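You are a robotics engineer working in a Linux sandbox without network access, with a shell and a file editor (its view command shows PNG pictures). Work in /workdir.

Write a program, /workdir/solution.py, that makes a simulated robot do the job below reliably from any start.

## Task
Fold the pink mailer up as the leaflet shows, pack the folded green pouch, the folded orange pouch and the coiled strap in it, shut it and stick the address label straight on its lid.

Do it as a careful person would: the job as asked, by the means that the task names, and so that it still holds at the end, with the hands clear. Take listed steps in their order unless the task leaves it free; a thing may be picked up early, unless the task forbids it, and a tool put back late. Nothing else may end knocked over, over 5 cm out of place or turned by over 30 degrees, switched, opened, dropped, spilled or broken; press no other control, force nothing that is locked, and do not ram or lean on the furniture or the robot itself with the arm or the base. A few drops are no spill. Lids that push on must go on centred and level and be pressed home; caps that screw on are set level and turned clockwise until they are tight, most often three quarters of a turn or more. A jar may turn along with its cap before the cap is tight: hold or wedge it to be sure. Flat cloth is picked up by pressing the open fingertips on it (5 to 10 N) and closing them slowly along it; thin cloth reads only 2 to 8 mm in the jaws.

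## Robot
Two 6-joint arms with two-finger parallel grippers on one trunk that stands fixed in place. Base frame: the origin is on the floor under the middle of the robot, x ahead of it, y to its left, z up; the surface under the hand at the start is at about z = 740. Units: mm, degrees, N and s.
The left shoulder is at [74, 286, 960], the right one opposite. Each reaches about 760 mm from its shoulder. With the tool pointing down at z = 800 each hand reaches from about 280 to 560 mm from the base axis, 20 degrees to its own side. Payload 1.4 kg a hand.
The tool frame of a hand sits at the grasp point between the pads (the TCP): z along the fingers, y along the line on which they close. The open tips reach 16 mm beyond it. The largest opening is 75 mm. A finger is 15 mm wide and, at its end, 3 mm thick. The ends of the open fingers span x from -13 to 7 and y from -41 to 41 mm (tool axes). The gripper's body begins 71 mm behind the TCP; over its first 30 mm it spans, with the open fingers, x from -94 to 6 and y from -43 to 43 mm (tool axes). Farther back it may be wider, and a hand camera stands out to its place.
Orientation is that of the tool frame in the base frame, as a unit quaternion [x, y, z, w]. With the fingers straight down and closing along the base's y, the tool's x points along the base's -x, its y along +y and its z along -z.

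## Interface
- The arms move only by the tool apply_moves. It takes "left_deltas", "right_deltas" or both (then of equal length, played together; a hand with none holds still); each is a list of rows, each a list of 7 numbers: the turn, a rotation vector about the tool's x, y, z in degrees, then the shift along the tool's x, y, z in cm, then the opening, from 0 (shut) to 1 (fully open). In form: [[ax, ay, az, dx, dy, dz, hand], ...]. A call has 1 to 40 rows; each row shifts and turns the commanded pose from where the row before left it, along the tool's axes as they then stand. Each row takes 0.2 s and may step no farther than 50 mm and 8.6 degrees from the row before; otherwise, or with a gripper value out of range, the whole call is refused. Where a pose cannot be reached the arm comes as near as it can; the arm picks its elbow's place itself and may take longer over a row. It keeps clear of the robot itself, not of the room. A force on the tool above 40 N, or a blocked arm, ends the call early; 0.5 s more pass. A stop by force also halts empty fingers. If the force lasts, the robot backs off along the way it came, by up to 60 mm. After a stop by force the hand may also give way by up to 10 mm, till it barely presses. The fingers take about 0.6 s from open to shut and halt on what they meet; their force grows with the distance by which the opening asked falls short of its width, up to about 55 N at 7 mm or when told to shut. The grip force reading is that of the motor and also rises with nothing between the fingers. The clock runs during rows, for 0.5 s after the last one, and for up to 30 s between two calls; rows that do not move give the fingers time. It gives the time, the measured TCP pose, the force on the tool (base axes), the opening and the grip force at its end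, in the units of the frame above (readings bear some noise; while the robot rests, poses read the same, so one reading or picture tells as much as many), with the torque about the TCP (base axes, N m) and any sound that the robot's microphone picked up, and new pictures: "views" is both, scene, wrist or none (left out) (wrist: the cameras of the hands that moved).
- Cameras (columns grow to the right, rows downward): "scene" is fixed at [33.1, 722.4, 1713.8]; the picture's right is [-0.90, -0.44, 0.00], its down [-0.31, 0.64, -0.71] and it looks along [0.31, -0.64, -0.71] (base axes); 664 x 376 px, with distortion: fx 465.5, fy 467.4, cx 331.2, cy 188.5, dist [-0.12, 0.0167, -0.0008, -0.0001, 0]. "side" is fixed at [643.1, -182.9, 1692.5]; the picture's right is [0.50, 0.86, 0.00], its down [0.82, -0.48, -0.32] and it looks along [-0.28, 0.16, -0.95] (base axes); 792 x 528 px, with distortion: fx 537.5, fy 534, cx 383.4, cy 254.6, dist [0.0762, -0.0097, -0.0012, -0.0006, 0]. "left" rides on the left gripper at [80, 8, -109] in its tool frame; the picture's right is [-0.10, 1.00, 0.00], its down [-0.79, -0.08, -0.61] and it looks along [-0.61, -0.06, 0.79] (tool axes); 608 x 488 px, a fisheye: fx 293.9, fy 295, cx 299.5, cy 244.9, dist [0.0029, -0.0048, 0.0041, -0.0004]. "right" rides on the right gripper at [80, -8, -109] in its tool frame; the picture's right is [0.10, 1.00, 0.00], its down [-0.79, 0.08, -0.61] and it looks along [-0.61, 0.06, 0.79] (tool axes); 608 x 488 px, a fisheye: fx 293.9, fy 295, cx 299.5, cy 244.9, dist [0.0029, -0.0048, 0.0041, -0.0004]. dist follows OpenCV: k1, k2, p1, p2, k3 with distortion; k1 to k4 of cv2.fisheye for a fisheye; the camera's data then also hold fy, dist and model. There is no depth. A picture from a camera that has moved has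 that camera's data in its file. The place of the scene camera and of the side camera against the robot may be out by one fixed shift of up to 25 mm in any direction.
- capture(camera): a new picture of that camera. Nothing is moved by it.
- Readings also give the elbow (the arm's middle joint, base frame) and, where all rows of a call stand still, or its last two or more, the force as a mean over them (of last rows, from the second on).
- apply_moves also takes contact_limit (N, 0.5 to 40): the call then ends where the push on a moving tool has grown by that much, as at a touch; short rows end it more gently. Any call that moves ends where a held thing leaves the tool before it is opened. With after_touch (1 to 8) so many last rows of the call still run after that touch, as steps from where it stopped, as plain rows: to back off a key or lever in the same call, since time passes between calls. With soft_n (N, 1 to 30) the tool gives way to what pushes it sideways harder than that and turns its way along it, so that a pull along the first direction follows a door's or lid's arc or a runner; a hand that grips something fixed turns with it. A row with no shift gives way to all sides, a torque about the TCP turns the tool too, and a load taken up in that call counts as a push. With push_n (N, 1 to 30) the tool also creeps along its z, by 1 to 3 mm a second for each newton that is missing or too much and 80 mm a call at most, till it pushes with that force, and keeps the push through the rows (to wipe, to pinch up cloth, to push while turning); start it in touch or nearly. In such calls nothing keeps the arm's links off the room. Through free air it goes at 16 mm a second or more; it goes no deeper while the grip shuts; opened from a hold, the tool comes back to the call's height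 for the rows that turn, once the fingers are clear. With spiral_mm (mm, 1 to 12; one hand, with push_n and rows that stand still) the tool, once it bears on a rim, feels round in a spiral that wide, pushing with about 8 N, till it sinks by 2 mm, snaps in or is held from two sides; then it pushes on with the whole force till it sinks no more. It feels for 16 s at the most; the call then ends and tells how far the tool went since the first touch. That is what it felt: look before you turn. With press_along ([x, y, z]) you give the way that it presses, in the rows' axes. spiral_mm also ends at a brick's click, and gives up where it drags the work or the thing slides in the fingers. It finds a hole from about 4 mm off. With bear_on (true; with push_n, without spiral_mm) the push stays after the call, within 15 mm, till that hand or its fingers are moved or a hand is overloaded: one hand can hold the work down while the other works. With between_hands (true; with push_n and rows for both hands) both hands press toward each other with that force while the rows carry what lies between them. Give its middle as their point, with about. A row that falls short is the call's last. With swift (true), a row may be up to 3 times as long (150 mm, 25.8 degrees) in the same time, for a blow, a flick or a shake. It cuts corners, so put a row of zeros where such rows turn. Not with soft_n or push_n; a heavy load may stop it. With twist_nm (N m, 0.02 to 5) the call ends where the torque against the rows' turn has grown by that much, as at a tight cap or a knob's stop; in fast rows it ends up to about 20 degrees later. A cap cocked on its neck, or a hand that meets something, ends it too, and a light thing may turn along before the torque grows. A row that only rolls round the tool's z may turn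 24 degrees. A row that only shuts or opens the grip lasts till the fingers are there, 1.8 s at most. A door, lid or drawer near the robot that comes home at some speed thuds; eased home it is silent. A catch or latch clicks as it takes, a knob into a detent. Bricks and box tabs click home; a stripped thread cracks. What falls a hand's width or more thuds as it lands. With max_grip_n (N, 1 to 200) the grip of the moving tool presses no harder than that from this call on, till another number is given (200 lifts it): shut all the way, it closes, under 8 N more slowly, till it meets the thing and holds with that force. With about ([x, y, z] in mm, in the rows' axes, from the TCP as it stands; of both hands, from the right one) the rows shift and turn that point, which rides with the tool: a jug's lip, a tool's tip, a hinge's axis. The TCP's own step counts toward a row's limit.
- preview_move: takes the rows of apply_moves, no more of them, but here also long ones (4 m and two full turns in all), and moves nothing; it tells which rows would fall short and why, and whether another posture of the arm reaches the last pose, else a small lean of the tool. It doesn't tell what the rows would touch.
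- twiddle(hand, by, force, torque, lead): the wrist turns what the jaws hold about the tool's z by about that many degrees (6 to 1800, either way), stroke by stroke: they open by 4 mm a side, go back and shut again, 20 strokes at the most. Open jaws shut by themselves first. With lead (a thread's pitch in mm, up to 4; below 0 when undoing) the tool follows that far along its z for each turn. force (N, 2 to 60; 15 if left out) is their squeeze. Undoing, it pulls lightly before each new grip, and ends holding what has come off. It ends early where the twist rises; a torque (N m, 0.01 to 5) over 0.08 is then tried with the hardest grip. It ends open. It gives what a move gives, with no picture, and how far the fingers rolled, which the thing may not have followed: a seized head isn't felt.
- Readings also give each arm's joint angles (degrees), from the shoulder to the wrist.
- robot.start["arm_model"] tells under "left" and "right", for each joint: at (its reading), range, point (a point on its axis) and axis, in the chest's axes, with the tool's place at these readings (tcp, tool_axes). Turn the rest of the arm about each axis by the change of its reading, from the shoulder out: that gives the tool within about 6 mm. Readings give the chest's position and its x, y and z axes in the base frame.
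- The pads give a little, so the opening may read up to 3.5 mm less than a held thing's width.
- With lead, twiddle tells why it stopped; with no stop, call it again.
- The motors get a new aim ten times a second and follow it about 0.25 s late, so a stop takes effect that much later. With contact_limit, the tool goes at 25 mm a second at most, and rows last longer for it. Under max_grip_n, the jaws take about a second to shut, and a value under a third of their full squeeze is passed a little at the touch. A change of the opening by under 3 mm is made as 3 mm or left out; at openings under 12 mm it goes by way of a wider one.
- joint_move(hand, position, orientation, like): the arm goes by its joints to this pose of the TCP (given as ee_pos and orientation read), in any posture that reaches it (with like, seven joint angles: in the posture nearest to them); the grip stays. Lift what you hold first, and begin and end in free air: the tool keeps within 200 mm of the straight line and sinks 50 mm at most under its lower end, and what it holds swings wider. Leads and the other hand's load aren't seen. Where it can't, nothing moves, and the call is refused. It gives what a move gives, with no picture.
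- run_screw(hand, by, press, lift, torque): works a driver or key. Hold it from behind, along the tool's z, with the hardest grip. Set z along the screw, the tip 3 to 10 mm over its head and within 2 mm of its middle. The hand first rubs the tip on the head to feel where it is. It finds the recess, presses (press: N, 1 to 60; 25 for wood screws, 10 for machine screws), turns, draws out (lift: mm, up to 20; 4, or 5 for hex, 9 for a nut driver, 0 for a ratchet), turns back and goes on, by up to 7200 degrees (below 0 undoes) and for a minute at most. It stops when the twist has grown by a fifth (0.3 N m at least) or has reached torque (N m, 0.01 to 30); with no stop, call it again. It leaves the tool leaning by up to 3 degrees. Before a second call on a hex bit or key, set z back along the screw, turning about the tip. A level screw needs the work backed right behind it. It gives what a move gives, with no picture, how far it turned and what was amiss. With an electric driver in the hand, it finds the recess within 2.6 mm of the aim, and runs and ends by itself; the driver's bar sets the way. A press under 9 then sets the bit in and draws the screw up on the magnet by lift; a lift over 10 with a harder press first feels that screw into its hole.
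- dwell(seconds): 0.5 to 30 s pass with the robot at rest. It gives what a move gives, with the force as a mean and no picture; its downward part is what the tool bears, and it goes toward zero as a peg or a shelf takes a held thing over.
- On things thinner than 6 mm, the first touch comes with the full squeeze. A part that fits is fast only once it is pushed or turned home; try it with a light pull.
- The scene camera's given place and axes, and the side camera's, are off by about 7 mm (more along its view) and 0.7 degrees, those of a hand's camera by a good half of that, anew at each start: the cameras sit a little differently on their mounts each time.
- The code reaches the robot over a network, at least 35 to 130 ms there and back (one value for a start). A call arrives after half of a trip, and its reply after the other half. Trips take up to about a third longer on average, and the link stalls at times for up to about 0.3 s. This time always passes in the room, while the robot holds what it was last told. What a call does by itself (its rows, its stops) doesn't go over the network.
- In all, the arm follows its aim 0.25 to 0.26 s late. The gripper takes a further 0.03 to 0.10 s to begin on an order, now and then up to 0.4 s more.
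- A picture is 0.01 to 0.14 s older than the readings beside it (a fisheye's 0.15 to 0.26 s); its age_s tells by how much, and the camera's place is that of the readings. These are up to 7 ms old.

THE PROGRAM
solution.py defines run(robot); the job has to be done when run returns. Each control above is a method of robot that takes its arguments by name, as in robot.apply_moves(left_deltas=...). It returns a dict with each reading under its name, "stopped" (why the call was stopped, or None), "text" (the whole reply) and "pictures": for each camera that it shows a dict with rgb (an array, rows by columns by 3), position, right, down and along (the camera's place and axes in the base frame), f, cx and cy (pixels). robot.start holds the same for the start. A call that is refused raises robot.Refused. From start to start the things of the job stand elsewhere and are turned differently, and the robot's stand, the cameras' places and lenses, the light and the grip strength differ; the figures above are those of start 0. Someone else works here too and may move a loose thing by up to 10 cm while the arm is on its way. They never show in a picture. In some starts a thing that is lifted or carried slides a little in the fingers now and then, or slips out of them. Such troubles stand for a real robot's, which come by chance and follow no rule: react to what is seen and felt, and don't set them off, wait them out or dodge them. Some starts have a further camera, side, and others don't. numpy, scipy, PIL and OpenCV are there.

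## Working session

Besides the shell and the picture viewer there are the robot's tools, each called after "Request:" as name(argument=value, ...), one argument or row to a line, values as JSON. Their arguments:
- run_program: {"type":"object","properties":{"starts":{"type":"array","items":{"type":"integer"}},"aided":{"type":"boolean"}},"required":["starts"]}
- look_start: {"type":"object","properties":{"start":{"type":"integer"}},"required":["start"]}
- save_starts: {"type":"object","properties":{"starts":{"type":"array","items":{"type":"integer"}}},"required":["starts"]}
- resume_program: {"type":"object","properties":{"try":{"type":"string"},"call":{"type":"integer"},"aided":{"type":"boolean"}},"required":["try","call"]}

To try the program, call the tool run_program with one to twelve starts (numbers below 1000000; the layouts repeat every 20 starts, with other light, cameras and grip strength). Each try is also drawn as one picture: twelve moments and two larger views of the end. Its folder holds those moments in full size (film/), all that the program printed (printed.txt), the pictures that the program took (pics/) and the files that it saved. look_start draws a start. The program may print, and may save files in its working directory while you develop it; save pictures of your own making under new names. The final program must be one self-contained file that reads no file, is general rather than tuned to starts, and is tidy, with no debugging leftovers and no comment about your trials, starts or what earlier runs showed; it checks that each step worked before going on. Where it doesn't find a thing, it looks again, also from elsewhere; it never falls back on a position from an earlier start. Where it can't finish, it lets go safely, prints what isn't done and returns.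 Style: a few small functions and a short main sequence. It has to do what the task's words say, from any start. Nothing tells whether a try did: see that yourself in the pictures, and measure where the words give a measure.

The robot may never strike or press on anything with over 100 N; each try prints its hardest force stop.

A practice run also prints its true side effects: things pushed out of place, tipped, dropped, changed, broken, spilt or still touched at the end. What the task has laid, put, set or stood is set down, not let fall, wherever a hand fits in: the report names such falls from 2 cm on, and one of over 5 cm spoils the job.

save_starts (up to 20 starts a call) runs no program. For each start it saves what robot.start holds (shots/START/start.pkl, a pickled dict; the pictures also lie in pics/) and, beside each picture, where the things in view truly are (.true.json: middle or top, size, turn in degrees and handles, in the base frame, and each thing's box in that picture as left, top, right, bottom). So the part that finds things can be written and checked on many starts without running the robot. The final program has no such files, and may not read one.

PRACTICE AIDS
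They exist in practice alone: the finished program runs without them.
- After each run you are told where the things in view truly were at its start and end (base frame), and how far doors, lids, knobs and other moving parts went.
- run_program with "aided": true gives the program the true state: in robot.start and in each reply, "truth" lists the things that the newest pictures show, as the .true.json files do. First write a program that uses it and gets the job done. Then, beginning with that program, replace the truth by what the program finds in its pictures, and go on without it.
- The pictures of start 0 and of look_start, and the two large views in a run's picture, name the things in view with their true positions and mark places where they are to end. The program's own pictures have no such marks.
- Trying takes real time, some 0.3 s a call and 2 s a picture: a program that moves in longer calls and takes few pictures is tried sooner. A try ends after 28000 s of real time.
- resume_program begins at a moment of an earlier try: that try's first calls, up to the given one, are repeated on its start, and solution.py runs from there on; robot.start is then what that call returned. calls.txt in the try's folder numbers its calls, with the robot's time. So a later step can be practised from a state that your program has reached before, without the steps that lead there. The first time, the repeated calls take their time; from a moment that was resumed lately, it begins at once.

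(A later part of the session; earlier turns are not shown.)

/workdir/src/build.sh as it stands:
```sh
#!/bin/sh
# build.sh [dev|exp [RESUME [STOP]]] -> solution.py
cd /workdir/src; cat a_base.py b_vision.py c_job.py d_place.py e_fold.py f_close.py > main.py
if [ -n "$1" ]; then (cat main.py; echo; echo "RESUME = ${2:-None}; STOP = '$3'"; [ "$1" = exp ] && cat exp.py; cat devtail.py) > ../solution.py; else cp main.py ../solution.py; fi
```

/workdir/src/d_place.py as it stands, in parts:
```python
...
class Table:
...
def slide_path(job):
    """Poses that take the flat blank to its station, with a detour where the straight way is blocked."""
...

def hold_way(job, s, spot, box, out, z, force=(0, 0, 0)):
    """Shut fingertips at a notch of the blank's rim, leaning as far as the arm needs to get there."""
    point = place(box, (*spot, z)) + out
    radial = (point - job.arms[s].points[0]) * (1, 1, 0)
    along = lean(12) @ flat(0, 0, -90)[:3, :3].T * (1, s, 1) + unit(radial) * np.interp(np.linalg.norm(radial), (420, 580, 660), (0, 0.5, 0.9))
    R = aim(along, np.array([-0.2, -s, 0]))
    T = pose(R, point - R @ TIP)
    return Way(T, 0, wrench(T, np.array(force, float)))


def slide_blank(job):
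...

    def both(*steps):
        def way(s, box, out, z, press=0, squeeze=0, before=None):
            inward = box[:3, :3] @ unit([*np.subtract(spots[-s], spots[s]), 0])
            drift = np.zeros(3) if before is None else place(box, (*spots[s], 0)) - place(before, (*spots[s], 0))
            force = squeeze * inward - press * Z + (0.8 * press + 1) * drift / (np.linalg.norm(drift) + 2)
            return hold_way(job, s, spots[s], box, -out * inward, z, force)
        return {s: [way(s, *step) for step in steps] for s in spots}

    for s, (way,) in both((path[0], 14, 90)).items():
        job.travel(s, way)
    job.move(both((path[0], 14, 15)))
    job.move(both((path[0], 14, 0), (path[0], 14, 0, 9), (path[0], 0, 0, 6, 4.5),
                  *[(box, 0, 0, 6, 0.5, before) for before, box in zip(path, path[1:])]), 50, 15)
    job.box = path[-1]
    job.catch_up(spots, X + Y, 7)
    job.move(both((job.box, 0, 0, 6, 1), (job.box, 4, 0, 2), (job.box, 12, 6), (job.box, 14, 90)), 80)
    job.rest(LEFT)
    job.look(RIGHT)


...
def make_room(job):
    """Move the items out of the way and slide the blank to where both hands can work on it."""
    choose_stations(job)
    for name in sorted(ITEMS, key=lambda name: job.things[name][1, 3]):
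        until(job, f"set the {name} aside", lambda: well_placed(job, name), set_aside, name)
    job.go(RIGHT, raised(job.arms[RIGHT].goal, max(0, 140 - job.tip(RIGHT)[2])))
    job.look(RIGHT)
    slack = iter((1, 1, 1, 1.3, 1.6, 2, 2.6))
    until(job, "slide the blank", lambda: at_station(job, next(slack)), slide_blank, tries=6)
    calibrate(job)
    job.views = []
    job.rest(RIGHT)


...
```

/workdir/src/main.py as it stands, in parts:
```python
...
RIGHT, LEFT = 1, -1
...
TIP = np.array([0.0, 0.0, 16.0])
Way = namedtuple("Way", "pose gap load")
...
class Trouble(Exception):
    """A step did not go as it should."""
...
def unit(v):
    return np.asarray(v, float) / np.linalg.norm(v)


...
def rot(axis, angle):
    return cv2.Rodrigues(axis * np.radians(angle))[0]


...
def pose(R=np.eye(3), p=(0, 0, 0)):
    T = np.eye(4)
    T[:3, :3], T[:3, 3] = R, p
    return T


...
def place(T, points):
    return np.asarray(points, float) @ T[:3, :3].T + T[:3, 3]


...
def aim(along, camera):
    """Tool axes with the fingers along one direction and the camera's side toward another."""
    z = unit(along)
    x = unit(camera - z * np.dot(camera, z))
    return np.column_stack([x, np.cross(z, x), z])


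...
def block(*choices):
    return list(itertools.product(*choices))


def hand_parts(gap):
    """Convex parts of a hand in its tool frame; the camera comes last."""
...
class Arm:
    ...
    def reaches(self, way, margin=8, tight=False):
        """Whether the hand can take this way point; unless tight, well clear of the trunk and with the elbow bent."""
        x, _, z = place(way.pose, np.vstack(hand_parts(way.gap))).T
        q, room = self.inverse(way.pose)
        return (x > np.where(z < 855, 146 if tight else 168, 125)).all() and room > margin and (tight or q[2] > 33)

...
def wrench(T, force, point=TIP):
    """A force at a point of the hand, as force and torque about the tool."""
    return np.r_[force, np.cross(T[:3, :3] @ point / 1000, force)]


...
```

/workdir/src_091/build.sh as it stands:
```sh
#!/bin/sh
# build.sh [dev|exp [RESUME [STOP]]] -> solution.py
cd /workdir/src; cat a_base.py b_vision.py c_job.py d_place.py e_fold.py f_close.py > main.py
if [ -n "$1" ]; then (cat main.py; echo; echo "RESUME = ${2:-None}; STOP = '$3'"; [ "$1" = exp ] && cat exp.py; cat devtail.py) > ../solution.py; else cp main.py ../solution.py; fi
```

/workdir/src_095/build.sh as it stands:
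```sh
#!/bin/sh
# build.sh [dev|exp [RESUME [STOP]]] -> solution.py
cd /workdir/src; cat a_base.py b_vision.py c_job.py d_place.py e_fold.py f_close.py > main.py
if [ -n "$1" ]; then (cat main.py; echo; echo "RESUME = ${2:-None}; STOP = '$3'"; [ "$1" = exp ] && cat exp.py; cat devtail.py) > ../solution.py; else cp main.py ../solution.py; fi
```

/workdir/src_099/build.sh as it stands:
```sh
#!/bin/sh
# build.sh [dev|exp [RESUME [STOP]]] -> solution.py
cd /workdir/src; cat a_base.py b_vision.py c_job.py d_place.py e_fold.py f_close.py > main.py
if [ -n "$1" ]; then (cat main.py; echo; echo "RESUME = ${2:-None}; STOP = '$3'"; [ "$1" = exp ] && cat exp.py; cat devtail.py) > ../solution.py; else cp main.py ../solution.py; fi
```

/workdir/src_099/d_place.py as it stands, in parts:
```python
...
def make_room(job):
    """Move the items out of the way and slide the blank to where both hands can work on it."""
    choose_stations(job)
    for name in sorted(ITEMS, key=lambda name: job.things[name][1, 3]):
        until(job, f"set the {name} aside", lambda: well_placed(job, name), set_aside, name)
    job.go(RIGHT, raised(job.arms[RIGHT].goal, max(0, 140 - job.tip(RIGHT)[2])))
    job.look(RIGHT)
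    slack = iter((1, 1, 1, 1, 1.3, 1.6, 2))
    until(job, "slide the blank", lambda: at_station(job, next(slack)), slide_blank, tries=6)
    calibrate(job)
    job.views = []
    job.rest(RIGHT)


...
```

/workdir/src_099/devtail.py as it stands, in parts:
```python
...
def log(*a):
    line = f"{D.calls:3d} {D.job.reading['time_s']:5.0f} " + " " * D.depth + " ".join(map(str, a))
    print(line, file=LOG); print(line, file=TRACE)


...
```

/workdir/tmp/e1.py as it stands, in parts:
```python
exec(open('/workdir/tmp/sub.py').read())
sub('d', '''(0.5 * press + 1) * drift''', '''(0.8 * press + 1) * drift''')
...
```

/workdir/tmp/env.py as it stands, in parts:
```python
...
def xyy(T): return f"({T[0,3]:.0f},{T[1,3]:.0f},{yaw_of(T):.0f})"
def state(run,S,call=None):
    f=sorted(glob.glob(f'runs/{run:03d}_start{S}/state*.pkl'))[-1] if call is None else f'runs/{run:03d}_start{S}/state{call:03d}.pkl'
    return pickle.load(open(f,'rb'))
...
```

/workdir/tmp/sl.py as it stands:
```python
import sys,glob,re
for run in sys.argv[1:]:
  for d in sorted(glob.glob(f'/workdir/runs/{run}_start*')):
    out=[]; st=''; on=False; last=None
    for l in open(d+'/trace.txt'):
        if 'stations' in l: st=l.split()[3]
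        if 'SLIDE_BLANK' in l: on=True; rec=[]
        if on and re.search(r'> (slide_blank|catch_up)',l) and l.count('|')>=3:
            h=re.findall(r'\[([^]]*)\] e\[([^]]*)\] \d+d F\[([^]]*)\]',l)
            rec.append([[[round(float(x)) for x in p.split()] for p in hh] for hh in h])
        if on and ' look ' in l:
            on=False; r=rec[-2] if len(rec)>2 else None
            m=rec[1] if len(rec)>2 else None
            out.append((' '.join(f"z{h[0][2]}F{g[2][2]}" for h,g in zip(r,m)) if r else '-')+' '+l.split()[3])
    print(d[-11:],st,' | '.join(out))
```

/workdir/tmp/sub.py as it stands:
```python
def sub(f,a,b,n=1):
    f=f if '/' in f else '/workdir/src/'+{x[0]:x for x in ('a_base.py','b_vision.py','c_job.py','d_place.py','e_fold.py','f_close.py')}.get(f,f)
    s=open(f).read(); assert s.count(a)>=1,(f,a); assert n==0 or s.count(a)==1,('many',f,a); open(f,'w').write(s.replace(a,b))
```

```bash
cd /workdir && cp src_099/d_place.py src/d_place.py && python - <<'E'
exec(open('/workdir/tmp/sub.py').read())
s=open('src/d_place.py').read()
a=s.index('def hold_way('); b=s.index('    def both(*steps):')
new='''def hold_way(job, s, spot, roll, box, out=0, z=0, force=(0, 0, 0)):
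    """Shut fingertips at a notch of the blank's rim, leaning as far as the arm needs to get there."""
    point = place(box, (*spot, z)) + out
    radial = (point - job.arms[s].points[0]) * (1, 1, 0)
    camera = rot(Z, roll) @ -unit(radial)
    leaning = unit(radial) * np.interp(np.linalg.norm(radial), (470, 590, 650), (0, 0.5, 0.9)) + 0.2 * s * Y * max(0, -s * camera[1])
    R = aim(leaning - Z, camera)
    T = pose(R, point - R @ TIP)
    return Way(T, 0, wrench(T, np.array(force, float)))


def choose_holds(job, path):
    """The notches that take the blank farthest, rolls that push with the fingers' straight side, and that part of the path."""
    def stretch(spots, rolls):
        for k, box in enumerate(path):
            ways = {s: hold_way(job, s, spots[s], rolls[s], box) for s in spots}
            right, left = tips = [place(ways[s].pose, TIP) for s in (RIGHT, LEFT)]
            room = sum((s * place(ways[s].pose, np.vstack(hand_parts(0))) @ unit(right - left)).min() for s in spots)
            near_feeder = min(np.linalg.norm(job.table.feeder - tip, axis=1).min() for tip in tips) < 40
            if near_feeder or left[1] - right[1] < 125 or room < 20 or not all(job.arms[s].reaches(ways[s]) for s in spots):
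                return k
        return len(path)

    def facing(rolls):
        ends = [[hold_way(job, s, spots[s], rolls[s], box).pose for box in (path[0], path[-1])] for s in spots]
        return sum((a + b)[:3, 0] @ (b - a)[:3, 3] for a, b in ends)

    notches, outward = (((106, 122), (-106, 122)), ((0, -111), (86, 226)), ((0, -111), (-86, 226))), {RIGHT: 60, LEFT: -60}
    spots = max(({RIGHT: a, LEFT: b} for pair in notches for a, b in (pair, pair[::-1])), key=lambda spots: stretch(spots, outward))
    path = path[:stretch(spots, outward)]
    if len(path) < 2:
        raise Trouble("no hold on the blank is within reach")
    options = sorted(({RIGHT: a, LEFT: b} for a, b in block(*[range(-90, 91, 30)] * 2)), key=facing, reverse=True)
    return spots, next(rolls for rolls in options if stretch(spots, rolls) == len(path)), path


def slide_blank(job):
    """Set a fingertip in each of two opposite notches and slide the blank along its path as far as they can."""
    spots, rolls, path = choose_holds(job, slide_path(job))

'''
s=s[:a]+new+s[b:]
s=s.replace("return hold_way(job, s, spots[s], box, -out * inward, z, force)","return hold_way(job, s, spots[s], rolls[s], box, -out * inward, z, force)")
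s=s.replace("slack = iter((1, 1, 1, 1, 1.3, 1.6, 2))","slack = iter((1, 1, 1, 1.3, 1.6, 2, 2.6))")
open('src/d_place.py','w').write(s)
E
cat > tmp/holds.py <<'E'
exec(open('/workdir/tmp/env.py').read())
for d in sorted(glob.glob('runs/099_start*')+glob.glob('runs/095_start*')+glob.glob('runs/091_start*'),key=lambda d:int(d.split('start')[1])%20):
    run,S=int(d[5:8]),int(d.split('start')[1])
    c=[int(l.split()[0]) for l in open(d+'/log.txt') if 'SLIDE_BLANK' in l]
    if not c: continue
    job=state(run,S,c[0])[0]; t=time.time(); out=[]
    for k in range(4):
        full=slide_path(job)
        try: spots,rolls,path=choose_holds(job,full)
        except Trouble as e: out.append(str(e)); break
        out.append(f"{len(path)}/{len(full)} {spots[1]} {rolls[1]},{rolls[-1]}")
        job.box=path[-1]
        if len(path)==len(full): break
    print(S%20,run,S,c[0],xyy(state(run,S,c[0])[0].box),xyy(job.stations[0]),out,round(time.time()-t,1))
E
python tmp/holds.py
```

```text
0 95 40 116 (313,16,-102) (335,-150,-90) ['8/8 (106, 122) 90,60'] 0.1
1 99 61 78 (388,24,-81) (335,-60,-90) ['5/5 (106, 122) 60,90'] 0.1
2 99 62 91 (381,56,-88) (315,-50,-90) ['7/7 (106, 122) 30,60'] 0.1
3 99 63 104 (324,188,-99) (335,0,-90) ['9/9 (106, 122) 60,90'] 0.1
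4 95 44 102 (449,57,-77) (375,0,-90) ['5/5 (106, 122) 0,90'] 0.1
4 91 24 91 (448,57,-77) (375,0,-90) ['5/5 (106, 122) 0,90'] 0.1
5 99 45 107 (416,-109,19) (335,-120,-90) ['15/17 (0, -111) -60,-60', '3/3 (106, 122) 30,90'] 0.3
5 95 45 106 (418,-109,19) (335,-120,-90) ['15/17 (0, -111) -60,-60', '3/3 (106, 122) 30,90'] 0.3
5 91 25 106 (417,-109,19) (335,-120,-90) ['15/17 (0, -111) -60,-60', '3/3 (106, 122) 30,90'] 0.3
6 99 66 107 (344,93,-86) (335,0,-90) ['5/5 (106, 122) 60,90'] 0.1
6 91 26 106 (343,92,-86) (335,0,-90) ['5/5 (106, 122) 60,90'] 0.1
7 95 47 109 (364,88,-70) (335,0,-90) ['5/5 (106, 122) 60,90'] 0.1
8 99 48 103 (268,80,-107) (295,-70,-90) ['8/8 (106, 122) 90,60'] 0.1
9 99 69 107 (301,208,-95) (335,-10,-90) ['10/10 (106, 122) 60,90'] 0.1
9 95 49 110 (301,206,-95) (335,-10,-90) ['10/10 (106, 122) 60,90'] 0.1
10 95 50 104 (304,69,-99) (335,-60,-90) ['7/7 (106, 122) 90,60'] 0.1
10 91 30 106 (304,70,-99) (335,-60,-90) ['7/7 (106, 122) 90,60'] 0.1
11 95 51 91 (440,43,-70) (375,0,-90) ['5/5 (106, 122) 0,90'] 0.1
12 99 72 81 (342,41,-83) (335,-40,-90) ['5/5 (106, 122) 60,90'] 0.1
13 99 73 105 (318,48,-49) (255,0,-90) ['7/7 (106, 122) 0,90'] 0.1
13 91 33 104 (318,48,-49) (255,0,-90) ['7/7 (106, 122) 0,90'] 0.1
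14 99 74 118 (413,186,-71) (335,0,-90) ['10/10 (106, 122) 60,90'] 0.1
14 95 54 109 (416,185,-72) (335,0,-90) ['10/10 (106, 122) 60,90'] 0.1
14 91 34 130 (413,186,-71) (335,0,-90) ['10/10 (106, 122) 60,90'] 0.1
15 99 55 104 (383,92,-77) (335,0,-90) ['6/6 (106, 122) 60,90'] 0.1
15 95 55 110 (384,93,-77) (335,0,-90) ['6/6 (106, 122) 60,90'] 0.1
16 99 76 103 (347,88,-102) (325,-50,-90) ['7/7 (106, 122) 60,60'] 0.1
16 91 36 106 (347,89,-102) (325,-40,-90) ['7/7 (106, 122) 60,60'] 0.1
17 95 57 104 (430,71,-81) (335,0,-90) ['6/6 (106, 122) 0,60'] 0.1
17 91 37 90 (432,70,-81) (335,0,-90) ['6/6 (106, 122) 0,60'] 0.1
18 91 38 102 (230,201,-102) (335,0,-90) ['11/11 (106, 122) 90,60'] 0.1
19 95 59 105 (387,160,-99) (335,-10,-90) ['9/9 (106, 122) 60,90'] 0.1
19 91 39 103 (387,162,-99) (335,-10,-90) ['9/9 (106, 122) 60,90'] 0.1
```

```bash
cd /workdir && sh src/build.sh dev None fold_walls
```

```text
(no output)
```

Request:
resume_program(
  try="099_start63",
  call=104,
  aided=true,
)

```text
start 63: the program ran to its end; ended at 212 s after 65 calls; force stops 0; side effects: none; picture: runs/101_start63/film.png
truly, at the start (base frame, mm): pink mailer middle [331.0, 190.0, 741.0], turned -98.0 degrees; folded green pouch middle [597.0, -19.0, 749.0], turned 33.0 degrees; pink mailer inside top [335.0, 189.0, 743.0], turned -98.0 degrees; folded orange pouch middle [414.0, -257.0, 749.0], turned 73.0 degrees; coiled strap middle [288.0, -168.0, 749.0], turned -82.0 degrees; address label middle [636.0, 461.0, 815.0], turned -56.0 degrees; pink mailer left outer wall middle [350.0, 315.0, 741.0], turned to -0.0 degrees (shut 90.0, open 0.0); pink mailer left wall top middle [355.0, 348.0, 741.0], turned to 0.0 degrees (shut 90.0, open 0.0); pink mailer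 left front ear middle [264.0, 318.0, 741.0], turned to -0.0 degrees (shut 90.0, open 0.0); pink mailer front wall middle [245.0, 202.0, 741.0], turned to 0.0 degrees (shut 90.0, open 0.0); pink mailer left back ear middle [433.0, 293.0, 741.0], turned to 0.0 degrees (shut 90.0, open 0.0); pink mailer back wall middle [417.0, 177.0, 741.0], turned to -0.0 degrees (shut 90.0, open 0.0); pink mailer left inner wall middle [360.0, 381.0, 741.0], turned to 0.0 degrees (shut 90.0, open 0.0); pink mailer left lid wing middle [518.0, 270.0, 741.0], turned to 0.0 degrees (shut 90.0, open 0.0); pink mailer lid middle [502.0, 164.0, 741.0], turned to -0.0 degrees (shut 90.0, open 0.0); pink mailer right outer wall middle [312.0, 64.0, 741.0], turned to -0.0 degrees (shut 90.0, open 0.0)
truly, at the end (base frame, mm): pink mailer middle [344.0, 1.0, 742.0], turned -89.0 degrees; folded green pouch middle [540.0, -319.0, 749.0], turned 27.0 degrees; pink mailer inside top [348.0, 1.0, 743.0], turned -89.0 degrees; folded orange pouch middle [416.0, -319.0, 749.0], turned 27.0 degrees; coiled strap middle [334.0, -390.0, 749.0], turned -101.0 degrees; address label middle [636.0, 461.0, 815.0], turned -56.0 degrees; pink mailer right inner wall middle [347.0, -193.0, 742.0], turned to 0.0 degrees (shut 90.0, open 0.0); pink mailer right wall top middle [347.0, -160.0, 742.0], turned to 0.0 degrees (shut 90.0, open 0.0); pink mailer left inner wall middle [340.0, 194.0, 742.0], turned to 0.0 degrees (shut 90.0, open 0.0); pink mailer left wall top middle [341.0, 161.0, 741.0], turned to 0.0 degrees (shut 90.0, open 0.0); pink mailer right outer wall middle [346.0, -126.0, 742.0], turned to 0.0 degrees (shut 90.0, open 0.0); pink mailer left outer wall middle [341.0, 127.0, 742.0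], turned to -0.0 degrees (shut 90.0, open 0.0); pink mailer right front ear middle [260.0, -118.0, 742.0], turned to 0.1 degrees (shut 90.0, open 0.0); pink mailer left front ear middle [256.0, 116.0, 742.0], turned to 0.1 degrees (shut 90.0, open 0.0); pink mailer right back ear middle [432.0, -115.0, 742.0], turned to 0.1 degrees (shut 90.0, open 0.0); pink mailer left back ear middle [427.0, 120.0, 742.0], turned to 0.1 degrees (shut 90.0, open 0.0)
truly, parts that move: pink mailer left outer wall turns from 90 (shut) to 0 (open) degrees: -0 at the start, -0 to -0 on the way, -0 at the end; pink mailer left wall top turns from 90 (shut) to 0 (open) degrees: 0 at the start, 0 to 0 on the way, 0 at the end; pink mailer left front ear turns from 90 (shut) to 0 (open) degrees: -0 at the start, -0 to 0.1 on the way, 0.1 at the end; pink mailer front wall turns from 90 (shut) to 0 (open) degrees: 0 at the start, 0 to 0 on the way, -0 at the end; pink mailer left back ear turns from 90 (shut) to 0 (open) degrees: 0 at the start, 0 to 0.1 on the way, 0.1 at the end; pink mailer back wall turns from 90 (shut) to 0 (open) degrees: -0 at the start, -0 to -0 on the way, -0 at the end; pink mailer left inner wall turns from 90 (shut) to 0 (open) degrees: 0 at the start, 0 to 0 on the way, 0 at the end; pink mailer left lid wing turns from 90 (shut) to 0 (open) degrees: 0 at the start, 0 to 1.2 on the way, 1.1 at the end
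Stopped: dev stop. Not done: fold walls, fold sides, pack, close mailer, label mailer, check lid.
```

Request:
resume_program(
  try="099_start45",
  call=107,
  aided=true,
)

```text
start 45: the program ran to its end; ended at 258 s after 101 calls; force stops 0; side effects: none; picture: runs/102_start45/film.png
truly, at the start (base frame, mm): pink mailer middle [429.0, -98.0, 741.0], turned 22.0 degrees; folded green pouch middle [445.0, -383.0, 749.0], turned -138.0 degrees; pink mailer inside top [428.0, -94.0, 743.0], turned 22.0 degrees; folded orange pouch middle [319.0, -340.0, 749.0], turned 15.0 degrees; coiled strap middle [621.0, -200.0, 749.0], turned 158.0 degrees; address label middle [398.0, 289.0, 815.0], turned -101.0 degrees; pink mailer left lid wing middle [266.0, 23.0, 741.0], turned to 0.0 degrees (shut 90.0, open 0.0); pink mailer left front ear middle [352.0, -221.0, 741.0], turned to -0.0 degrees (shut 90.0, open 0.0); pink mailer left back ear middle [289.0, -62.0, 741.0], turned to 0.0 degrees (shut 90.0, open 0.0); pink mailer lid middle [365.0, 62.0, 741.0], turned to -0.0 degrees (shut 90.0, open 0.0); pink mailer left wall top middle [281.0, -157.0, 741.0], turned to 0.0 degrees (shut 90.0, open 0.0); pink mailer left outer wall middle [312.0, -145.0, 741.0], turned to -0.0 degrees (shut 90.0, open 0.0); pink mailer left inner wall middle [250.0, -170.0, 741.0], turned to 0.0 degrees (shut 90.0, open 0.0); pink mailer back wall middle [397.0, -17.0, 741.0], turned to -0.0 degrees (shut 90.0, open 0.0); pink mailer tuck flap middle [335.0, 138.0, 741.0], turned to -0.0 degrees (shut 90.0, open 0.0); pink mailer front wall middle [462.0, -178.0, 741.0], turned to 0.0 degrees (shut 90.0, open 0.0)
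truly, at the end (base frame, mm): pink mailer middle [347.0, -112.0, 742.0], turned -86.0 degrees; folded green pouch middle [502.0, -421.0, 749.0], turned -166.0 degrees; pink mailer inside top [351.0, -111.0, 743.0], turned -86.0 degrees; folded orange pouch middle [393.0, -460.0, 749.0], turned 3.0 degrees; coiled strap middle [487.0, -530.0, 749.0], turned 177.0 degrees; address label middle [398.0, 289.0, 815.0], turned -101.0 degrees; pink mailer right inner wall middle [362.0, -305.0, 742.0], turned to 0.0 degrees (shut 90.0, open 0.0); pink mailer left inner wall middle [332.0, 82.0, 742.0], turned to 0.0 degrees (shut 90.0, open 0.0); pink mailer right wall top middle [359.0, -271.0, 742.0], turned to 0.0 degrees (shut 90.0, open 0.0); pink mailer left wall top middle [334.0, 48.0, 742.0], turned to 0.0 degrees (shut 90.0, open 0.0); pink mailer right outer wall middle [356.0, -238.0, 742.0], turned to 0.0 degrees (shut 90.0, open 0.0); pink mailer left outer wall middle [337.0, 15.0, 742.0], turned to -0.0 degrees (shut 90.0, open 0.0); pink mailer right front ear middle [270.0, -235.0, 742.0], turned to 0.0 degrees (shut 90.0, open 0.0); pink mailer left front ear middle [252.0, -1.0, 742.0], turned to 0.0 degrees (shut 90.0, open 0.0); pink mailer left back ear middle [423.0, 12.0, 742.0], turned to 0.0 degrees (shut 90.0, open 0.0); pink mailer right back ear middle [441.0, -222.0, 742.0], turned to 0.0 degrees (shut 90.0, open 0.0)
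truly, parts that move: pink mailer left lid wing turns from 90 (shut) to 0 (open) degrees: 0 at the start, 0 to 0 on the way, 0 at the end; pink mailer left front ear turns from 90 (shut) to 0 (open) degrees: -0 at the start, -0 to -0 on the way, 0 at the end; pink mailer left back ear turns from 90 (shut) to 0 (open) degrees: 0 at the start, 0 to 0 on the way, 0 at the end; pink mailer lid turns from 90 (shut) to 0 (open) degrees: -0 at the start, -0 to -0 on the way, 0 at the end; pink mailer left wall top turns from 90 (shut) to 0 (open) degrees: 0 at the start, 0 to 0 on the way, 0 at the end; pink mailer left outer wall turns from 90 (shut) to 0 (open) degrees: -0 at the start, -0 to -0 on the way, -0 at the end; pink mailer left inner wall turns from 90 (shut) to 0 (open) degrees: 0 at the start, 0 to 0 on the way, 0 at the end; pink mailer back wall turns from 90 (shut) to 0 (open) degrees: -0 at the start, -0 to -0 on the way, -0 at the end
Stopped: dev stop. Not done: fold walls, fold sides, pack, close mailer, label mailer, check lid.
```

```bash
cd /workdir && python tmp/sl.py 101 102; for d in runs/101_start63 runs/102_start45; do grep -E "SLIDE_BLANK|slide_blank|catch_up| look " $d/trace.txt | grep -v travel | cut -c1-190 | head -30; done
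```

```text
101_start63 (335,0,-90) z0F9 z-1F5 (336,-2,-90)
102_start45 (335,-120,-90) z-1F1 z5F5 (365,-98,-72) | z1F7 z-1F5 (334,-120,-88)
107   129 look (324,187,-99) err(4,-7,-1)
107   129 SLIDE_BLANK
110  134   > slide_blank:1108 | r [117 121 20] e[-3 -1 5] 0d F[0 0 1] g0.0 | l [-121 123  19] e[-1 1 4] 1d F[-1 0 0] g0.0 | 
111  141   > slide_blank:1109 | r [259 175  0] e[-10 -2  0] 2d F[-2 -2 9] g0.0 | l [ 72 148 -1] e[13 4 -1] 2d F[-3 -3 5] g0.0 | Lwing=1 box=(345, 2, -90, 0)
112  142   > catch_up:777 | r [ 98 122  0] e[-8 0 0] 2d F[-3 1 8] g0.0 | l [-92 124 -1] e[14 2 -1] 2d F[-3 1 6] g0.0 | box=(345, 1, -90, 0)
113  143   > catch_up:777 | r [100 122 -0] e[-6 -0 -0] 1d F[-4 -1 8] g0.0 | l [-93 124 -1] e[13 2 -1] 2d F[-1 2 5] g0.0 | 
114  144   > catch_up:777 | r [101 121 -0] e[-5 -1 -0] 1d F[-4 -1 8] g0.0 | l [-94 123 -1] e[12 1 -1] 2d F[-1 -2 6] g0.0 | 
115  145   > catch_up:777 | r [105 122 -0] e[-1 0 -0] 0d F[-4 -2 8] g0.0 | l [-96 124 -1] e[10 2 -1] 2d F[-1 0 6] g0.0 | box=(345, 0, -90, 0)
116  148   > slide_blank:1113 | r [118 119 86] e[-2 -3 -4] 1d F[-1 -0 -1] g0.0 | l [-119 118  85] e[ 1 -4 -5] 1d F[ 0 -0 -0] g0.0 | box=(344, 1, -89, 0)
120   155  look (336,-2,-90) err(3,-8,-1)
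111   128 look (417,-109,19) err(-16,-6,-3)
111   128 SLIDE_BLANK
114  136   > slide_blank:1108 | r [  6 -124  19] e[3 0 4] 1d F[-0 -0 2] g0.0 | l [-90 240 17] e[-0 0 2] 0d F[-0 -0 2] g0.0 | 
115  145   > slide_blank:1109 | r [-152 -10  -1] e[ 29 -36 -1] 11d F[ 1 -0 1] g0.0 | l [134 145  5] e[-29 67  5] 17d F[-3 3 5] g0.0 | box=(379, -88, -50, 0)
116   147  .. slide_blank:1109 ["right hand out of reach, approached as far as the arm can: row 8 (row 8: the arm would meet the robot's body; short by 4.0 mm and 1.0 degrees)"]
116  147   > slide_blank:1109 | r [-163  25  1] e[18 -1 1] 4d F[ 0 -1 1] g0.0 | l [151 80  4] e[-12  2  4] 2d F[-2 6 10] g0.0 | box=(374, -88, -67, 0)
119   150  .. slide_blank:1109 ["right hand out of reach, approached as far as the arm can: row 1 (row 1: the arm would meet the robot's body; short by 13.0 mm and 2.0 degrees)"]
119  150   > slide_blank:1109 | r [-164  28  0] e[17 2 0] 3d F[ 1 -0 -0] g0.0 | l [150 72  4] e[-13 -6  4] 2d F[-2 6 10] g0.0 | box=(373, -89, -68, 0)
122  152   > catch_up:777 | r [ -11 -103  -1] e[-11  8 -1] 3d F[2 0 3] g0.0 | l [-77 215  5] e[ 9 -11  5] 2d F[-4 -1 7] g0.0 | box=(372, -89, -69, 0)
123  153   > catch_up:777 | r [ -11 -105  -1] e[-11  6 -1] 3d F[-2 3 1] g0.0 | l [-76 216  5] e[ 10 -10  5] 2d F[-2 -1 8] g0.0 | 
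124   154  .. catch_up:777 ["right hand out of reach, approached as far as the arm can: row 1 (row 1: the arm would meet the robot's body; short by 5.0 mm and 1.0 degrees)"]
124  154   > catch_up:777 | r [ -10 -105  -1] e[-10  6 -1] 3d F[-0 2 2] g0.0 | l [-79 219  5] e[ 7 -7 5] 2d F[-3 -4 9] g0.0 | 
127  156   > catch_up:777 | r [ -10 -107  -1] e[-10  4 -1] 2d F[-1 3 4] g0.0 | l [-79 219  5] e[ 7 -7 5] 1d F[0 0 9] g0.0 | box=(373, -89, -69, 0)
128   157  .. catch_up:777 ["right hand out of reach, approached as far as the arm can: row 1 (row 1: the arm would meet the robot's body; short by 11.0 mm and 2.0 degrees)"]
128  157   > catch_up:777 | r [ -9 -108  -1] e[-9 3 -1] 2d F[-1 2 3] g0.0 | l [-80 220  4] e[ 6 -6 4] 1d F[-2 -7 9] g0.0 | 
131   159  .. catch_up:777 ["right hand out of reach, approached as far as the arm can: row 1 (row 1: the arm would meet the robot's body; short by 15.0 mm and 3.0 degrees)"]
131  159   > catch_up:777 | r [ -9 -107  -1] e[-9 4 -1] 2d F[1 1 3] g0.0 | l [-79 222  4] e[ 7 -4 4] 1d F[-2 -6 10] g0.0 | box=(375, -89, -69, 0)
134   162  .. slide_blank:1113 ["right hand out of reach, approached as far as the arm can: row 1 (row 1: the arm would meet the robot's body; short by 6.0 mm and 1.0 degrees)"]
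134  162   > slide_blank:1113 | r [ -9 -106  -1] e[-12 19 -91] 3d F[-0 -0 -0] g0.0 | l [-78 220  5] e[ 12 -19 -85] 2d F[-2 -1 7] g0.0 | 
137   164  .. slide_blank:1113 ["right hand out of reach, approached as far as the arm can: row 1 (row 1: the arm would meet the robot's body; short by 6.0 mm and 1.0 degrees)"]
137  164   > slide_blank:1113 | r [ -9 -106  -1] e[-12 19 -91] 3d F[ 0 -2 -1] g0.0 | l [-78 221  6] e[ 12 -18 -84] 2d F[3 2 3] g0.0 | 
140   166  .. slide_blank:1113 ["right hand out of reach, approached as far as the arm can: row 1 (row 1: the arm would meet the robot's body; short by 9.0 mm and 2.0 degrees)"]
140  166   > slide_blank:1113 | r [ -9 -106  -1] e[-12 19 -91] 3d F[0 0 1] g0.0 | l [-76 219  5] e[ 13 -21 -85] 3d F[1 1 4] g0.0 | 
143   169  .. slide_blank:1113 ["right hand out of reach, approached as far as the arm can: row 1 (row 1: the arm would meet the robot's body; short by 10.0 mm and 2.0 degrees)"]
143  169   > slide_blank:1113 | r [ -8 -105  -1] e[-11 19 -91] 3d F[-1 2 1] g0.0 | l [-80 224  5] e[ 10 -15 -85] 2d F[-2 -5 3] g0.0 | box=(376, -88, -69, 0)
146  172   > slide_blank:1113 | r [  4 -126  88] e[ 0 -2 -2] 0d F[-2 2 -2] g0.0 | l [-90 237 83] e[-0 -3 -7] 1d F[ 0 -0 -1] g0.0 | 
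150   178  look (365,-98,-72) err(6,-14,-3)
150   178 SLIDE_BLANK
153  185   > slide_blank:1108 | r [121 125 19] e[1 3 4] 0d F[-0 -6 1] g0.0 | l [-120 123  18] e[0 1 3] 1d F[-3 -3 0] g0.0 | 
154  189   > slide_blank:1109 | r [149 43  1] e[-1 -4 1] 1d F[1 1 7] g0.0 | l [-39 113 -0] e[12 -1 -0] 2d F[-4 2 5] g0.0 | box=(351, -109, -87, 0)
```

```bash
cd /workdir && python - <<'E'
exec(open('/workdir/tmp/sub.py').read())
sub('d',"""            if near_feeder or left[1] - right[1] < 125 or room < 20 or not all(job.arms[s].reaches(ways[s]) for s in spots):
""","""            in_reach = all(job.arms[s].reaches(hold_way(job, s, spots[s], rolls[s], box, x * X)) for s in spots for x in (0, -25))
            if near_feeder or left[1] - right[1] < 125 or room < 20 or not in_reach:
""")
sub('d',"((106, 122), (-106, 122))","((103, 122), (-103, 122))")
s=open('src/d_place.py').read()
s=s.replace("(path[0], 14, 90)","(path[0], 16, 90)").replace("(path[0], 14, 15)","(path[0], 16, 15)").replace("(path[0], 14, 0), (path[0], 14, 0, 9)","(path[0], 16, 0), (path[0], 16, 0, 9)").replace("(job.box, 12, 6), (job.box, 14, 90)","(job.box, 14, 6), (job.box, 16, 90)")
open('src/d_place.py','w').write(s)
E
python tmp/holds.py | grep -E "^(5|13|18|0|4) "; sh src/build.sh dev None fold_walls
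```

```text
0 95 40 116 (313,16,-102) (335,-150,-90) ['8/8 (103, 122) 90,60'] 0.2
4 95 44 102 (449,57,-77) (375,0,-90) ['5/5 (103, 122) 0,90'] 0.1
4 91 24 91 (448,57,-77) (375,0,-90) ['5/5 (103, 122) 0,90'] 0.1
5 99 45 107 (416,-109,19) (335,-120,-90) ['11/17 (0, -111) -30,90', '7/7 (103, 122) 30,90'] 0.4
5 95 45 106 (418,-109,19) (335,-120,-90) ['11/17 (0, -111) -30,90', '7/7 (103, 122) 30,90'] 0.4
5 91 25 106 (417,-109,19) (335,-120,-90) ['11/17 (0, -111) -30,90', '7/7 (103, 122) 30,90'] 0.4
13 99 73 105 (318,48,-49) (255,0,-90) ['no hold on the blank is within reach'] 0.1
13 91 33 104 (318,48,-49) (255,0,-90) ['no hold on the blank is within reach'] 0.1
18 91 38 102 (230,201,-102) (335,0,-90) ['11/11 (103, 122) 90,60'] 0.2
```

```bash
cd /workdir && python - <<'E'
exec(open('/workdir/tmp/sub.py').read())
s=open('src/d_place.py').read()
a=s.index("            right, left = tips ="); b=s.index("                return k\n        return len(path)\n\n    def facing")
s=s[:a]+'''            right, left = tips = [place(ways[s].pose, TIP) for s in (RIGHT, LEFT)]
            hands = {s: place(ways[s].pose, np.vstack(hand_parts(0))) for s in spots}
            cramped = (sum((s * hands[s] @ unit(right - left)).min() for s in spots) < 20 or left[1] - right[1] < 125
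                       or min(hands[s][:, 0].min() for s in spots) < 185
                       or min(np.linalg.norm(job.table.feeder - tip, axis=1).min() for tip in tips) < 40)
            if cramped or not all(job.arms[s].reaches(ways[s]) for s in spots):
'''+s[b:]
open('src/d_place.py','w').write(s)
E
python tmp/holds.py | grep -E "^(5|13|18|0|4) "; sh src/build.sh dev None fold_walls
```

```text
0 95 40 116 (313,16,-102) (335,-150,-90) ['8/8 (103, 122) 90,60'] 0.1
4 95 44 102 (449,57,-77) (375,0,-90) ['5/5 (103, 122) 0,90'] 0.1
4 91 24 91 (448,57,-77) (375,0,-90) ['5/5 (103, 122) 0,90'] 0.1
5 99 45 107 (416,-109,19) (335,-120,-90) ['11/17 (0, -111) 30,90', '7/7 (103, 122) 30,90'] 0.3
5 95 45 106 (418,-109,19) (335,-120,-90) ['13/17 (0, -111) 30,-60', '5/5 (103, 122) 30,90'] 0.3
5 91 25 106 (417,-109,19) (335,-120,-90) ['11/17 (0, -111) 30,90', '7/7 (103, 122) 30,90'] 0.3
13 99 73 105 (318,48,-49) (255,0,-90) ['no hold on the blank is within reach'] 0.0
13 91 33 104 (318,48,-49) (255,0,-90) ['no hold on the blank is within reach'] 0.0
18 91 38 102 (230,201,-102) (335,0,-90) ['11/11 (103, 122) 90,60'] 0.1
```

```bash
cd /workdir && python - <<'E'
exec(open('/workdir/tmp/env.py').read())
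job=state(99,73,105)[0]; path=slide_path(job)
for k,box in enumerate(path):
    spots={1:(103,122),-1:(-103,122)}; rolls={1:60,-1:-60}
    ways = {s: hold_way(job, s, spots[s], rolls[s], box) for s in spots}
    right, left = tips = [place(ways[s].pose, TIP) for s in (RIGHT, LEFT)]
    hands = {s: place(ways[s].pose, np.vstack(hand_parts(0))) for s in spots}
    print(xyy(box),right,left,round(sum((s * hands[s] @ unit(right - left)).min() for s in spots)),[round(hands[s][:,0].min()) for s in spots],[job.arms[s].reaches(ways[s]) for s in spots], min(np.linalg.norm(job.table.feeder - tip, axis=1).min() for tip in tips))
E
```

```text
(318,48,-49) [477.5  51.6 740. ] [341.5 206.3 740. ] 16 [372, 291] [np.True_, np.True_] 151.4691319658761
(307,40,-56) [466.3  24.4 740. ] [349.8 194.2 740. ] 22 [379, 299] [np.True_, np.True_] 155.59769866323649
(297,32,-62) [452.7  -2.6 740. ] [357.4 180.  740. ] 26 [381, 307] [np.True_, np.True_] 163.16756459946205
(286,24,-69) [437.  -29.1 740. ] [364.2 163.6 740. ] 30 [378, 314] [np.True_, np.True_] 174.23193594329686
(276,16,-76) [419.  -54.9 740. ] [369.9 145.2 740. ] 37 [362, 320] [np.True_, np.True_] 188.6217447975819
(265,8,-83) [399.  -79.6 740. ] [374.2 125.  740. ] 43 [344, 324] [np.True_, np.True_] 206.02271424670613
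(255,0,-90) [ 377. -103.  740.] [377. 103. 740.] 46 [324, 324] [np.True_, np.True_] 226.0559377436251
```

```bash
cd /workdir && python - <<'E'
exec(open('/workdir/tmp/sub.py').read())
s=open('src/d_place.py').read()
a=s.index("    notches, outward = "); b=s.index("def slide_blank(job)")
s=s[:a]+'''    notches = (((103, 122), (-103, 122)), ((0, -111), (86, 226)), ((0, -111), (-86, 226)))
    options = [{RIGHT: a, LEFT: b} for a, b in block(*[range(-90, 91, 30)] * 2)]
    spots = max(({RIGHT: a, LEFT: b} for pair in notches for a, b in (pair, pair[::-1])),
                key=lambda spots: max(stretch(spots, rolls) for rolls in options))
    rolls = max(options, key=lambda rolls: 60 * stretch(spots, rolls) + facing(rolls))
    if stretch(spots, rolls) < 2:
        raise Trouble("no hold on the blank is within reach")
    return spots, rolls, path[:stretch(spots, rolls)]


'''+s[b:]
s=s.replace("""        ends = [[hold_way(job, s, spots[s], rolls[s], box).pose for box in (path[0], path[-1])] for s in spots]
        return sum((a + b)[:3, 0] @ (b - a)[:3, 3] for a, b in ends)
""","""        ends = [[hold_way(job, s, spots[s], rolls[s], box).pose for box in (path[0], path[-1])] for s in spots]
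        return sum((a + b)[:3, 0] @ unit((b - a)[:3, 3]) for a, b in ends)
""").replace("60 * stretch(spots, rolls) + facing(rolls)","(stretch(spots, rolls), facing(rolls))")
open('src/d_place.py','w').write(s)
E
python tmp/holds.py | cut -c1-150 | awk '!s[$1]++'; sh src/build.sh dev None fold_walls
```

```text
0 95 40 116 (313,16,-102) (335,-150,-90) ['8/8 (103, 122) 90,60'] 1.1
1 99 61 78 (388,24,-81) (335,-60,-90) ['5/5 (103, 122) 0,90'] 0.8
2 99 62 91 (381,56,-88) (315,-50,-90) ['7/7 (103, 122) 30,60'] 1.0
3 99 63 104 (324,188,-99) (335,0,-90) ['9/9 (103, 122) 60,60'] 1.3
4 95 44 102 (449,57,-77) (375,0,-90) ['5/5 (103, 122) 0,90'] 1.1
5 99 45 107 (416,-109,19) (335,-120,-90) ['13/17 (0, -111) 30,-30', '5/5 (103, 122) 30,90'] 2.0
6 99 66 107 (344,93,-86) (335,0,-90) ['5/5 (103, 122) 60,60'] 0.8
7 95 47 109 (364,88,-70) (335,0,-90) ['5/5 (103, 122) 0,90'] 0.8
8 99 48 103 (268,80,-107) (295,-70,-90) ['8/8 (103, 122) 90,60'] 1.0
9 99 69 107 (301,208,-95) (335,-10,-90) ['10/10 (103, 122) 60,60'] 1.5
10 95 50 104 (304,69,-99) (335,-60,-90) ['7/7 (103, 122) 90,60'] 1.0
11 95 51 91 (440,43,-70) (375,0,-90) ['5/5 (103, 122) 0,90'] 1.1
12 99 72 81 (342,41,-83) (335,-40,-90) ['5/5 (103, 122) 60,60'] 0.8
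13 99 73 105 (318,48,-49) (255,0,-90) ['7/7 (103, 122) 0,90'] 0.9
14 99 74 118 (413,186,-71) (335,0,-90) ['10/10 (103, 122) 30,60'] 1.9
15 99 55 104 (383,92,-77) (335,0,-90) ['6/6 (103, 122) 0,90'] 1.0
16 99 76 103 (347,88,-102) (325,-50,-90) ['7/7 (103, 122) 60,30'] 0.9
17 95 57 104 (430,71,-81) (335,0,-90) ['6/6 (103, 122) 0,60'] 1.1
18 91 38 102 (230,201,-102) (335,0,-90) ['11/11 (103, 122) 90,60'] 1.4
19 95 59 105 (387,160,-99) (335,-10,-90) ['9/9 (103, 122) 60,60'] 1.5
```

Request:
resume_program(
  try="099_start45",
  call=107,
  aided=true,
)

```text
start 45: the program ran to its end; ended at 268 s after 94 calls; force stops 1, the hardest at 40 N; side effects: none; picture: runs/103_start45/film.png
truly, at the start (base frame, mm): pink mailer middle [429.0, -98.0, 741.0], turned 22.0 degrees; folded green pouch middle [445.0, -383.0, 749.0], turned -138.0 degrees; pink mailer inside top [428.0, -94.0, 743.0], turned 22.0 degrees; folded orange pouch middle [319.0, -340.0, 749.0], turned 15.0 degrees; coiled strap middle [621.0, -200.0, 749.0], turned 158.0 degrees; address label middle [398.0, 289.0, 815.0], turned -101.0 degrees; pink mailer left lid wing middle [266.0, 23.0, 741.0], turned to 0.0 degrees (shut 90.0, open 0.0); pink mailer left front ear middle [352.0, -221.0, 741.0], turned to -0.0 degrees (shut 90.0, open 0.0); pink mailer left back ear middle [289.0, -62.0, 741.0], turned to 0.0 degrees (shut 90.0, open 0.0); pink mailer lid middle [365.0, 62.0, 741.0], turned to -0.0 degrees (shut 90.0, open 0.0); pink mailer left wall top middle [281.0, -157.0, 741.0], turned to 0.0 degrees (shut 90.0, open 0.0); pink mailer left outer wall middle [312.0, -145.0, 741.0], turned to -0.0 degrees (shut 90.0, open 0.0); pink mailer left inner wall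 middle [250.0, -170.0, 741.0], turned to 0.0 degrees (shut 90.0, open 0.0); pink mailer back wall middle [397.0, -17.0, 741.0], turned to -0.0 degrees (shut 90.0, open 0.0); pink mailer tuck flap middle [335.0, 138.0, 741.0], turned to -0.0 degrees (shut 90.0, open 0.0); pink mailer front wall middle [462.0, -178.0, 741.0], turned to 0.0 degrees (shut 90.0, open 0.0)
truly, at the end (base frame, mm): pink mailer middle [341.0, -107.0, 742.0], turned -88.0 degrees; folded green pouch middle [502.0, -421.0, 749.0], turned -166.0 degrees; pink mailer inside top [345.0, -107.0, 743.0], turned -88.0 degrees; folded orange pouch middle [393.0, -460.0, 749.0], turned 3.0 degrees; coiled strap middle [487.0, -530.0, 749.0], turned 177.0 degrees; address label middle [398.0, 289.0, 815.0], turned -101.0 degrees; pink mailer right inner wall middle [348.0, -300.0, 742.0], turned to 0.0 degrees (shut 90.0, open 0.0); pink mailer right wall top middle [347.0, -267.0, 742.0], turned to 0.0 degrees (shut 90.0, open 0.0); pink mailer left inner wall middle [334.0, 87.0, 742.0], turned to 0.0 degrees (shut 90.0, open 0.0); pink mailer left wall top middle [335.0, 54.0, 742.0], turned to 0.0 degrees (shut 90.0, open 0.0); pink mailer right outer wall middle [345.0, -233.0, 742.0], turned to -0.0 degrees (shut 90.0, open 0.0); pink mailer left outer wall middle [336.0, 20.0, 742.0], turned to -0.0 degrees (shut 90.0, open 0.0); pink mailer left front ear middle [251.0, 8.0, 742.0], turned to 0.0 degrees (shut 90.0, open 0.0); pink mailer right front ear middle [259.0, -227.0, 742.0], turned to 0.0 degrees (shut 90.0, open 0.0); pink mailer right back ear middle [431.0, -221.0, 742.0], turned to -0.0 degrees (shut 90.0, open 0.0); pink mailer left back ear middle [422.0, 14.0, 742.0], turned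 to -0.0 degrees (shut 90.0, open 0.0)
truly, parts that move: pink mailer left lid wing turns from 90 (shut) to 0 (open) degrees: 0 at the start, 0 to 0.5 on the way, -0 at the end; pink mailer left front ear turns from 90 (shut) to 0 (open) degrees: -0 at the start, -0 to -0 on the way, 0 at the end; pink mailer left back ear turns from 90 (shut) to 0 (open) degrees: 0 at the start, 0 to 0.6 on the way, -0 at the end; pink mailer lid turns from 90 (shut) to 0 (open) degrees: -0 at the start, -0 to 0.3 on the way, 0.2 at the end; pink mailer left wall top turns from 90 (shut) to 0 (open) degrees: 0 at the start, 0 to 0 on the way, 0 at the end; pink mailer left outer wall turns from 90 (shut) to 0 (open) degrees: -0 at the start, -0 to -0 on the way, -0 at the end; pink mailer left inner wall turns from 90 (shut) to 0 (open) degrees: 0 at the start, 0 to 0 on the way, 0 at the end; pink mailer back wall turns from 90 (shut) to 0 (open) degrees: -0 at the start, -0 to -0 on the way, -0 at the end
slide the blank: stopped in row 10 (left hand): the force on the tool passed its limit at 40 N (the readings are from after the stop); the commanded pose is now the measured one
Stopped: dev stop. Not done: fold walls, fold sides, pack, close mailer, label mailer, check lid.
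```

```bash
cd /workdir && python tmp/sl.py 103; for d in runs/103_start45; do grep -E "SLIDE_BLANK|slide_blank|catch_up| look " $d/trace.txt | grep -v travel | cut -c1-190 | head -30; done
```

```text
103_start45 (335,-120,-90) z0F8 z5F9 (374,-105,-49) | - (384,-113,-48) | z1F7 z-1F5 (328,-115,-90)
110   127 look (417,-109,19) err(-16,-6,-3)
110   127 SLIDE_BLANK
113  134   > slide_blank:1111 | r [  5 -129  19] e[ 1 -2 4] 1d F[-0 -0 -0] g0.0 | l [-87 241 17] e[ 3 -0 2] 1d F[-1 1 2] g0.0 | 
114  143   > slide_blank:1112 | r [-147 -16  2] e[ 23 -14  2] 4d F[ 2 -4 8] g0.0 | l [122 160  4] e[-30 31  4] 10d F[-4 6 9] g0.0 | box=(383, -90, -38, 0)
115  144   > slide_blank:1112 | r [-153  -4  3] e[18 -1 3] 3d F[-0 -4 7] g0.0 | l [131 141  4] e[-20 11  4] 5d F[-3 8 11] g0.0 | box=(381, -92, -43, 0)
116  145   > catch_up:777 | r [ -2 -96  2] e[-2 15 2] 3d F[ 2 -1 11] g0.0 | l [-79 216  5] e[ 7 -10  5] 2d F[-3 -1 5] g0.0 | box=(382, -95, -47, 0)
117  146   > catch_up:777 | r [ -3 -98  2] e[-3 13 2] 3d F[4 2 9] g0.0 | l [-74 219  5] e[12 -7 5] 3d F[-3 -2 7] g0.0 | 
118  147   > catch_up:777 | r [ -4 -100  2] e[-4 11 2] 2d F[3 3 8] g0.0 | l [-75 222  5] e[11 -4 5] 3d F[1 2 8] g0.0 | 
119  148   > catch_up:777 | r [ -9 -126  -0] e[ -9 -15 -0] 3d F[1 2 5] g0.0 | l [-76 222  5] e[10 -4 5] 2d F[-2 -4 8] g0.0 | 
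120  151   > slide_blank:1116 | r [  3 -127  87] e[-1 -1 -3] 1d F[-0 0 -1] g0.0 | l [-91 238 84] e[-1 -3 -6] 1d F[ 3 4 -1] g0.0 | box=(384, -94, -47, 0)
124   155  look (374,-105,-49) err(1,-15,-2)
124   155 SLIDE_BLANK
127  163   > slide_blank:1111 | r [120 124 19] e[1 2 4] 1d F[1 4 1] g0.0 | l [-117 121  18] e[ 2 -1 3] 1d F[-0 -1 1] g0.0 | 
128   166  .. slide_blank:1112 ['stopped in row 10 (left hand): the force on the tool passed its limit at 40 N (the readings are from after the stop); the commanded pose is now the measured 
128  166   > slide_blank:1112 | r [121 129  6] e[-23 143  6] 18d F[-0 -3 3] g0.0 | l [-99 122  2] e[-86  1  2] 9d F[-0 -1 -1] g0.0 | Lbe=1 box=(395, -101, -45, 0)
142   185 look (384,-113,-48) err(2,-16,-2)
142   185 SLIDE_BLANK
145  193   > slide_blank:1111 | r [120 124 20] e[1 2 5] 1d F[-1 -1 1] g0.0 | l [-118 119  17] e[ 1 -3 2] 0d F[-0 0 -0] g0.0 | 
146  199   > slide_blank:1112 | r [121 -18  1] e[-9 -0 1] 2d F[1 5 7] g0.0 | l [-12 116  0] e[11 -3 0] 2d F[-3 3 5] g0.0 | Lbe=0 box=(346, -105, -91, 0)
147  200   > catch_up:777 | r [ 97 116  1] e[-6 -6 1] 2d F[-3 1 8] g0.0 | l [-94 127 -0] e[ 9 5 -0] 2d F[-4 -0 7] g0.0 | 
148  201   > catch_up:777 | r [ 97 116  1] e[-6 -6 1] 2d F[-2 -0 7] g0.0 | l [-94 127 -0] e[ 9 5 -0] 2d F[-3 -1 6] g0.0 | 
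149  202   > catch_up:777 | r [ 98 117  1] e[-5 -5 1] 1d F[-3 -1 8] g0.0 | l [-95 127 -0] e[ 8 5 -0] 2d F[-2 -0 6] g0.0 | 
150  202   > catch_up:777 | r [100 118  1] e[-3 -4 1] 1d F[-2 -2 6] g0.0 | l [-96 126 -1] e[ 7 4 -1] 2d F[-0 0 6] g0.0 | box=(347, -107, -91, 0)
151  206   > slide_blank:1116 | r [118 121 86] e[-1 -1 -4] 0d F[-0 -0 -1] g0.0 | l [-117 120  83] e[ 2 -2 -7] 1d F[-1 -1 -1] g0.0 | box=(341, -107, -88, 0)
155   212  look (328,-115,-90) err(8,-13,-2)
```

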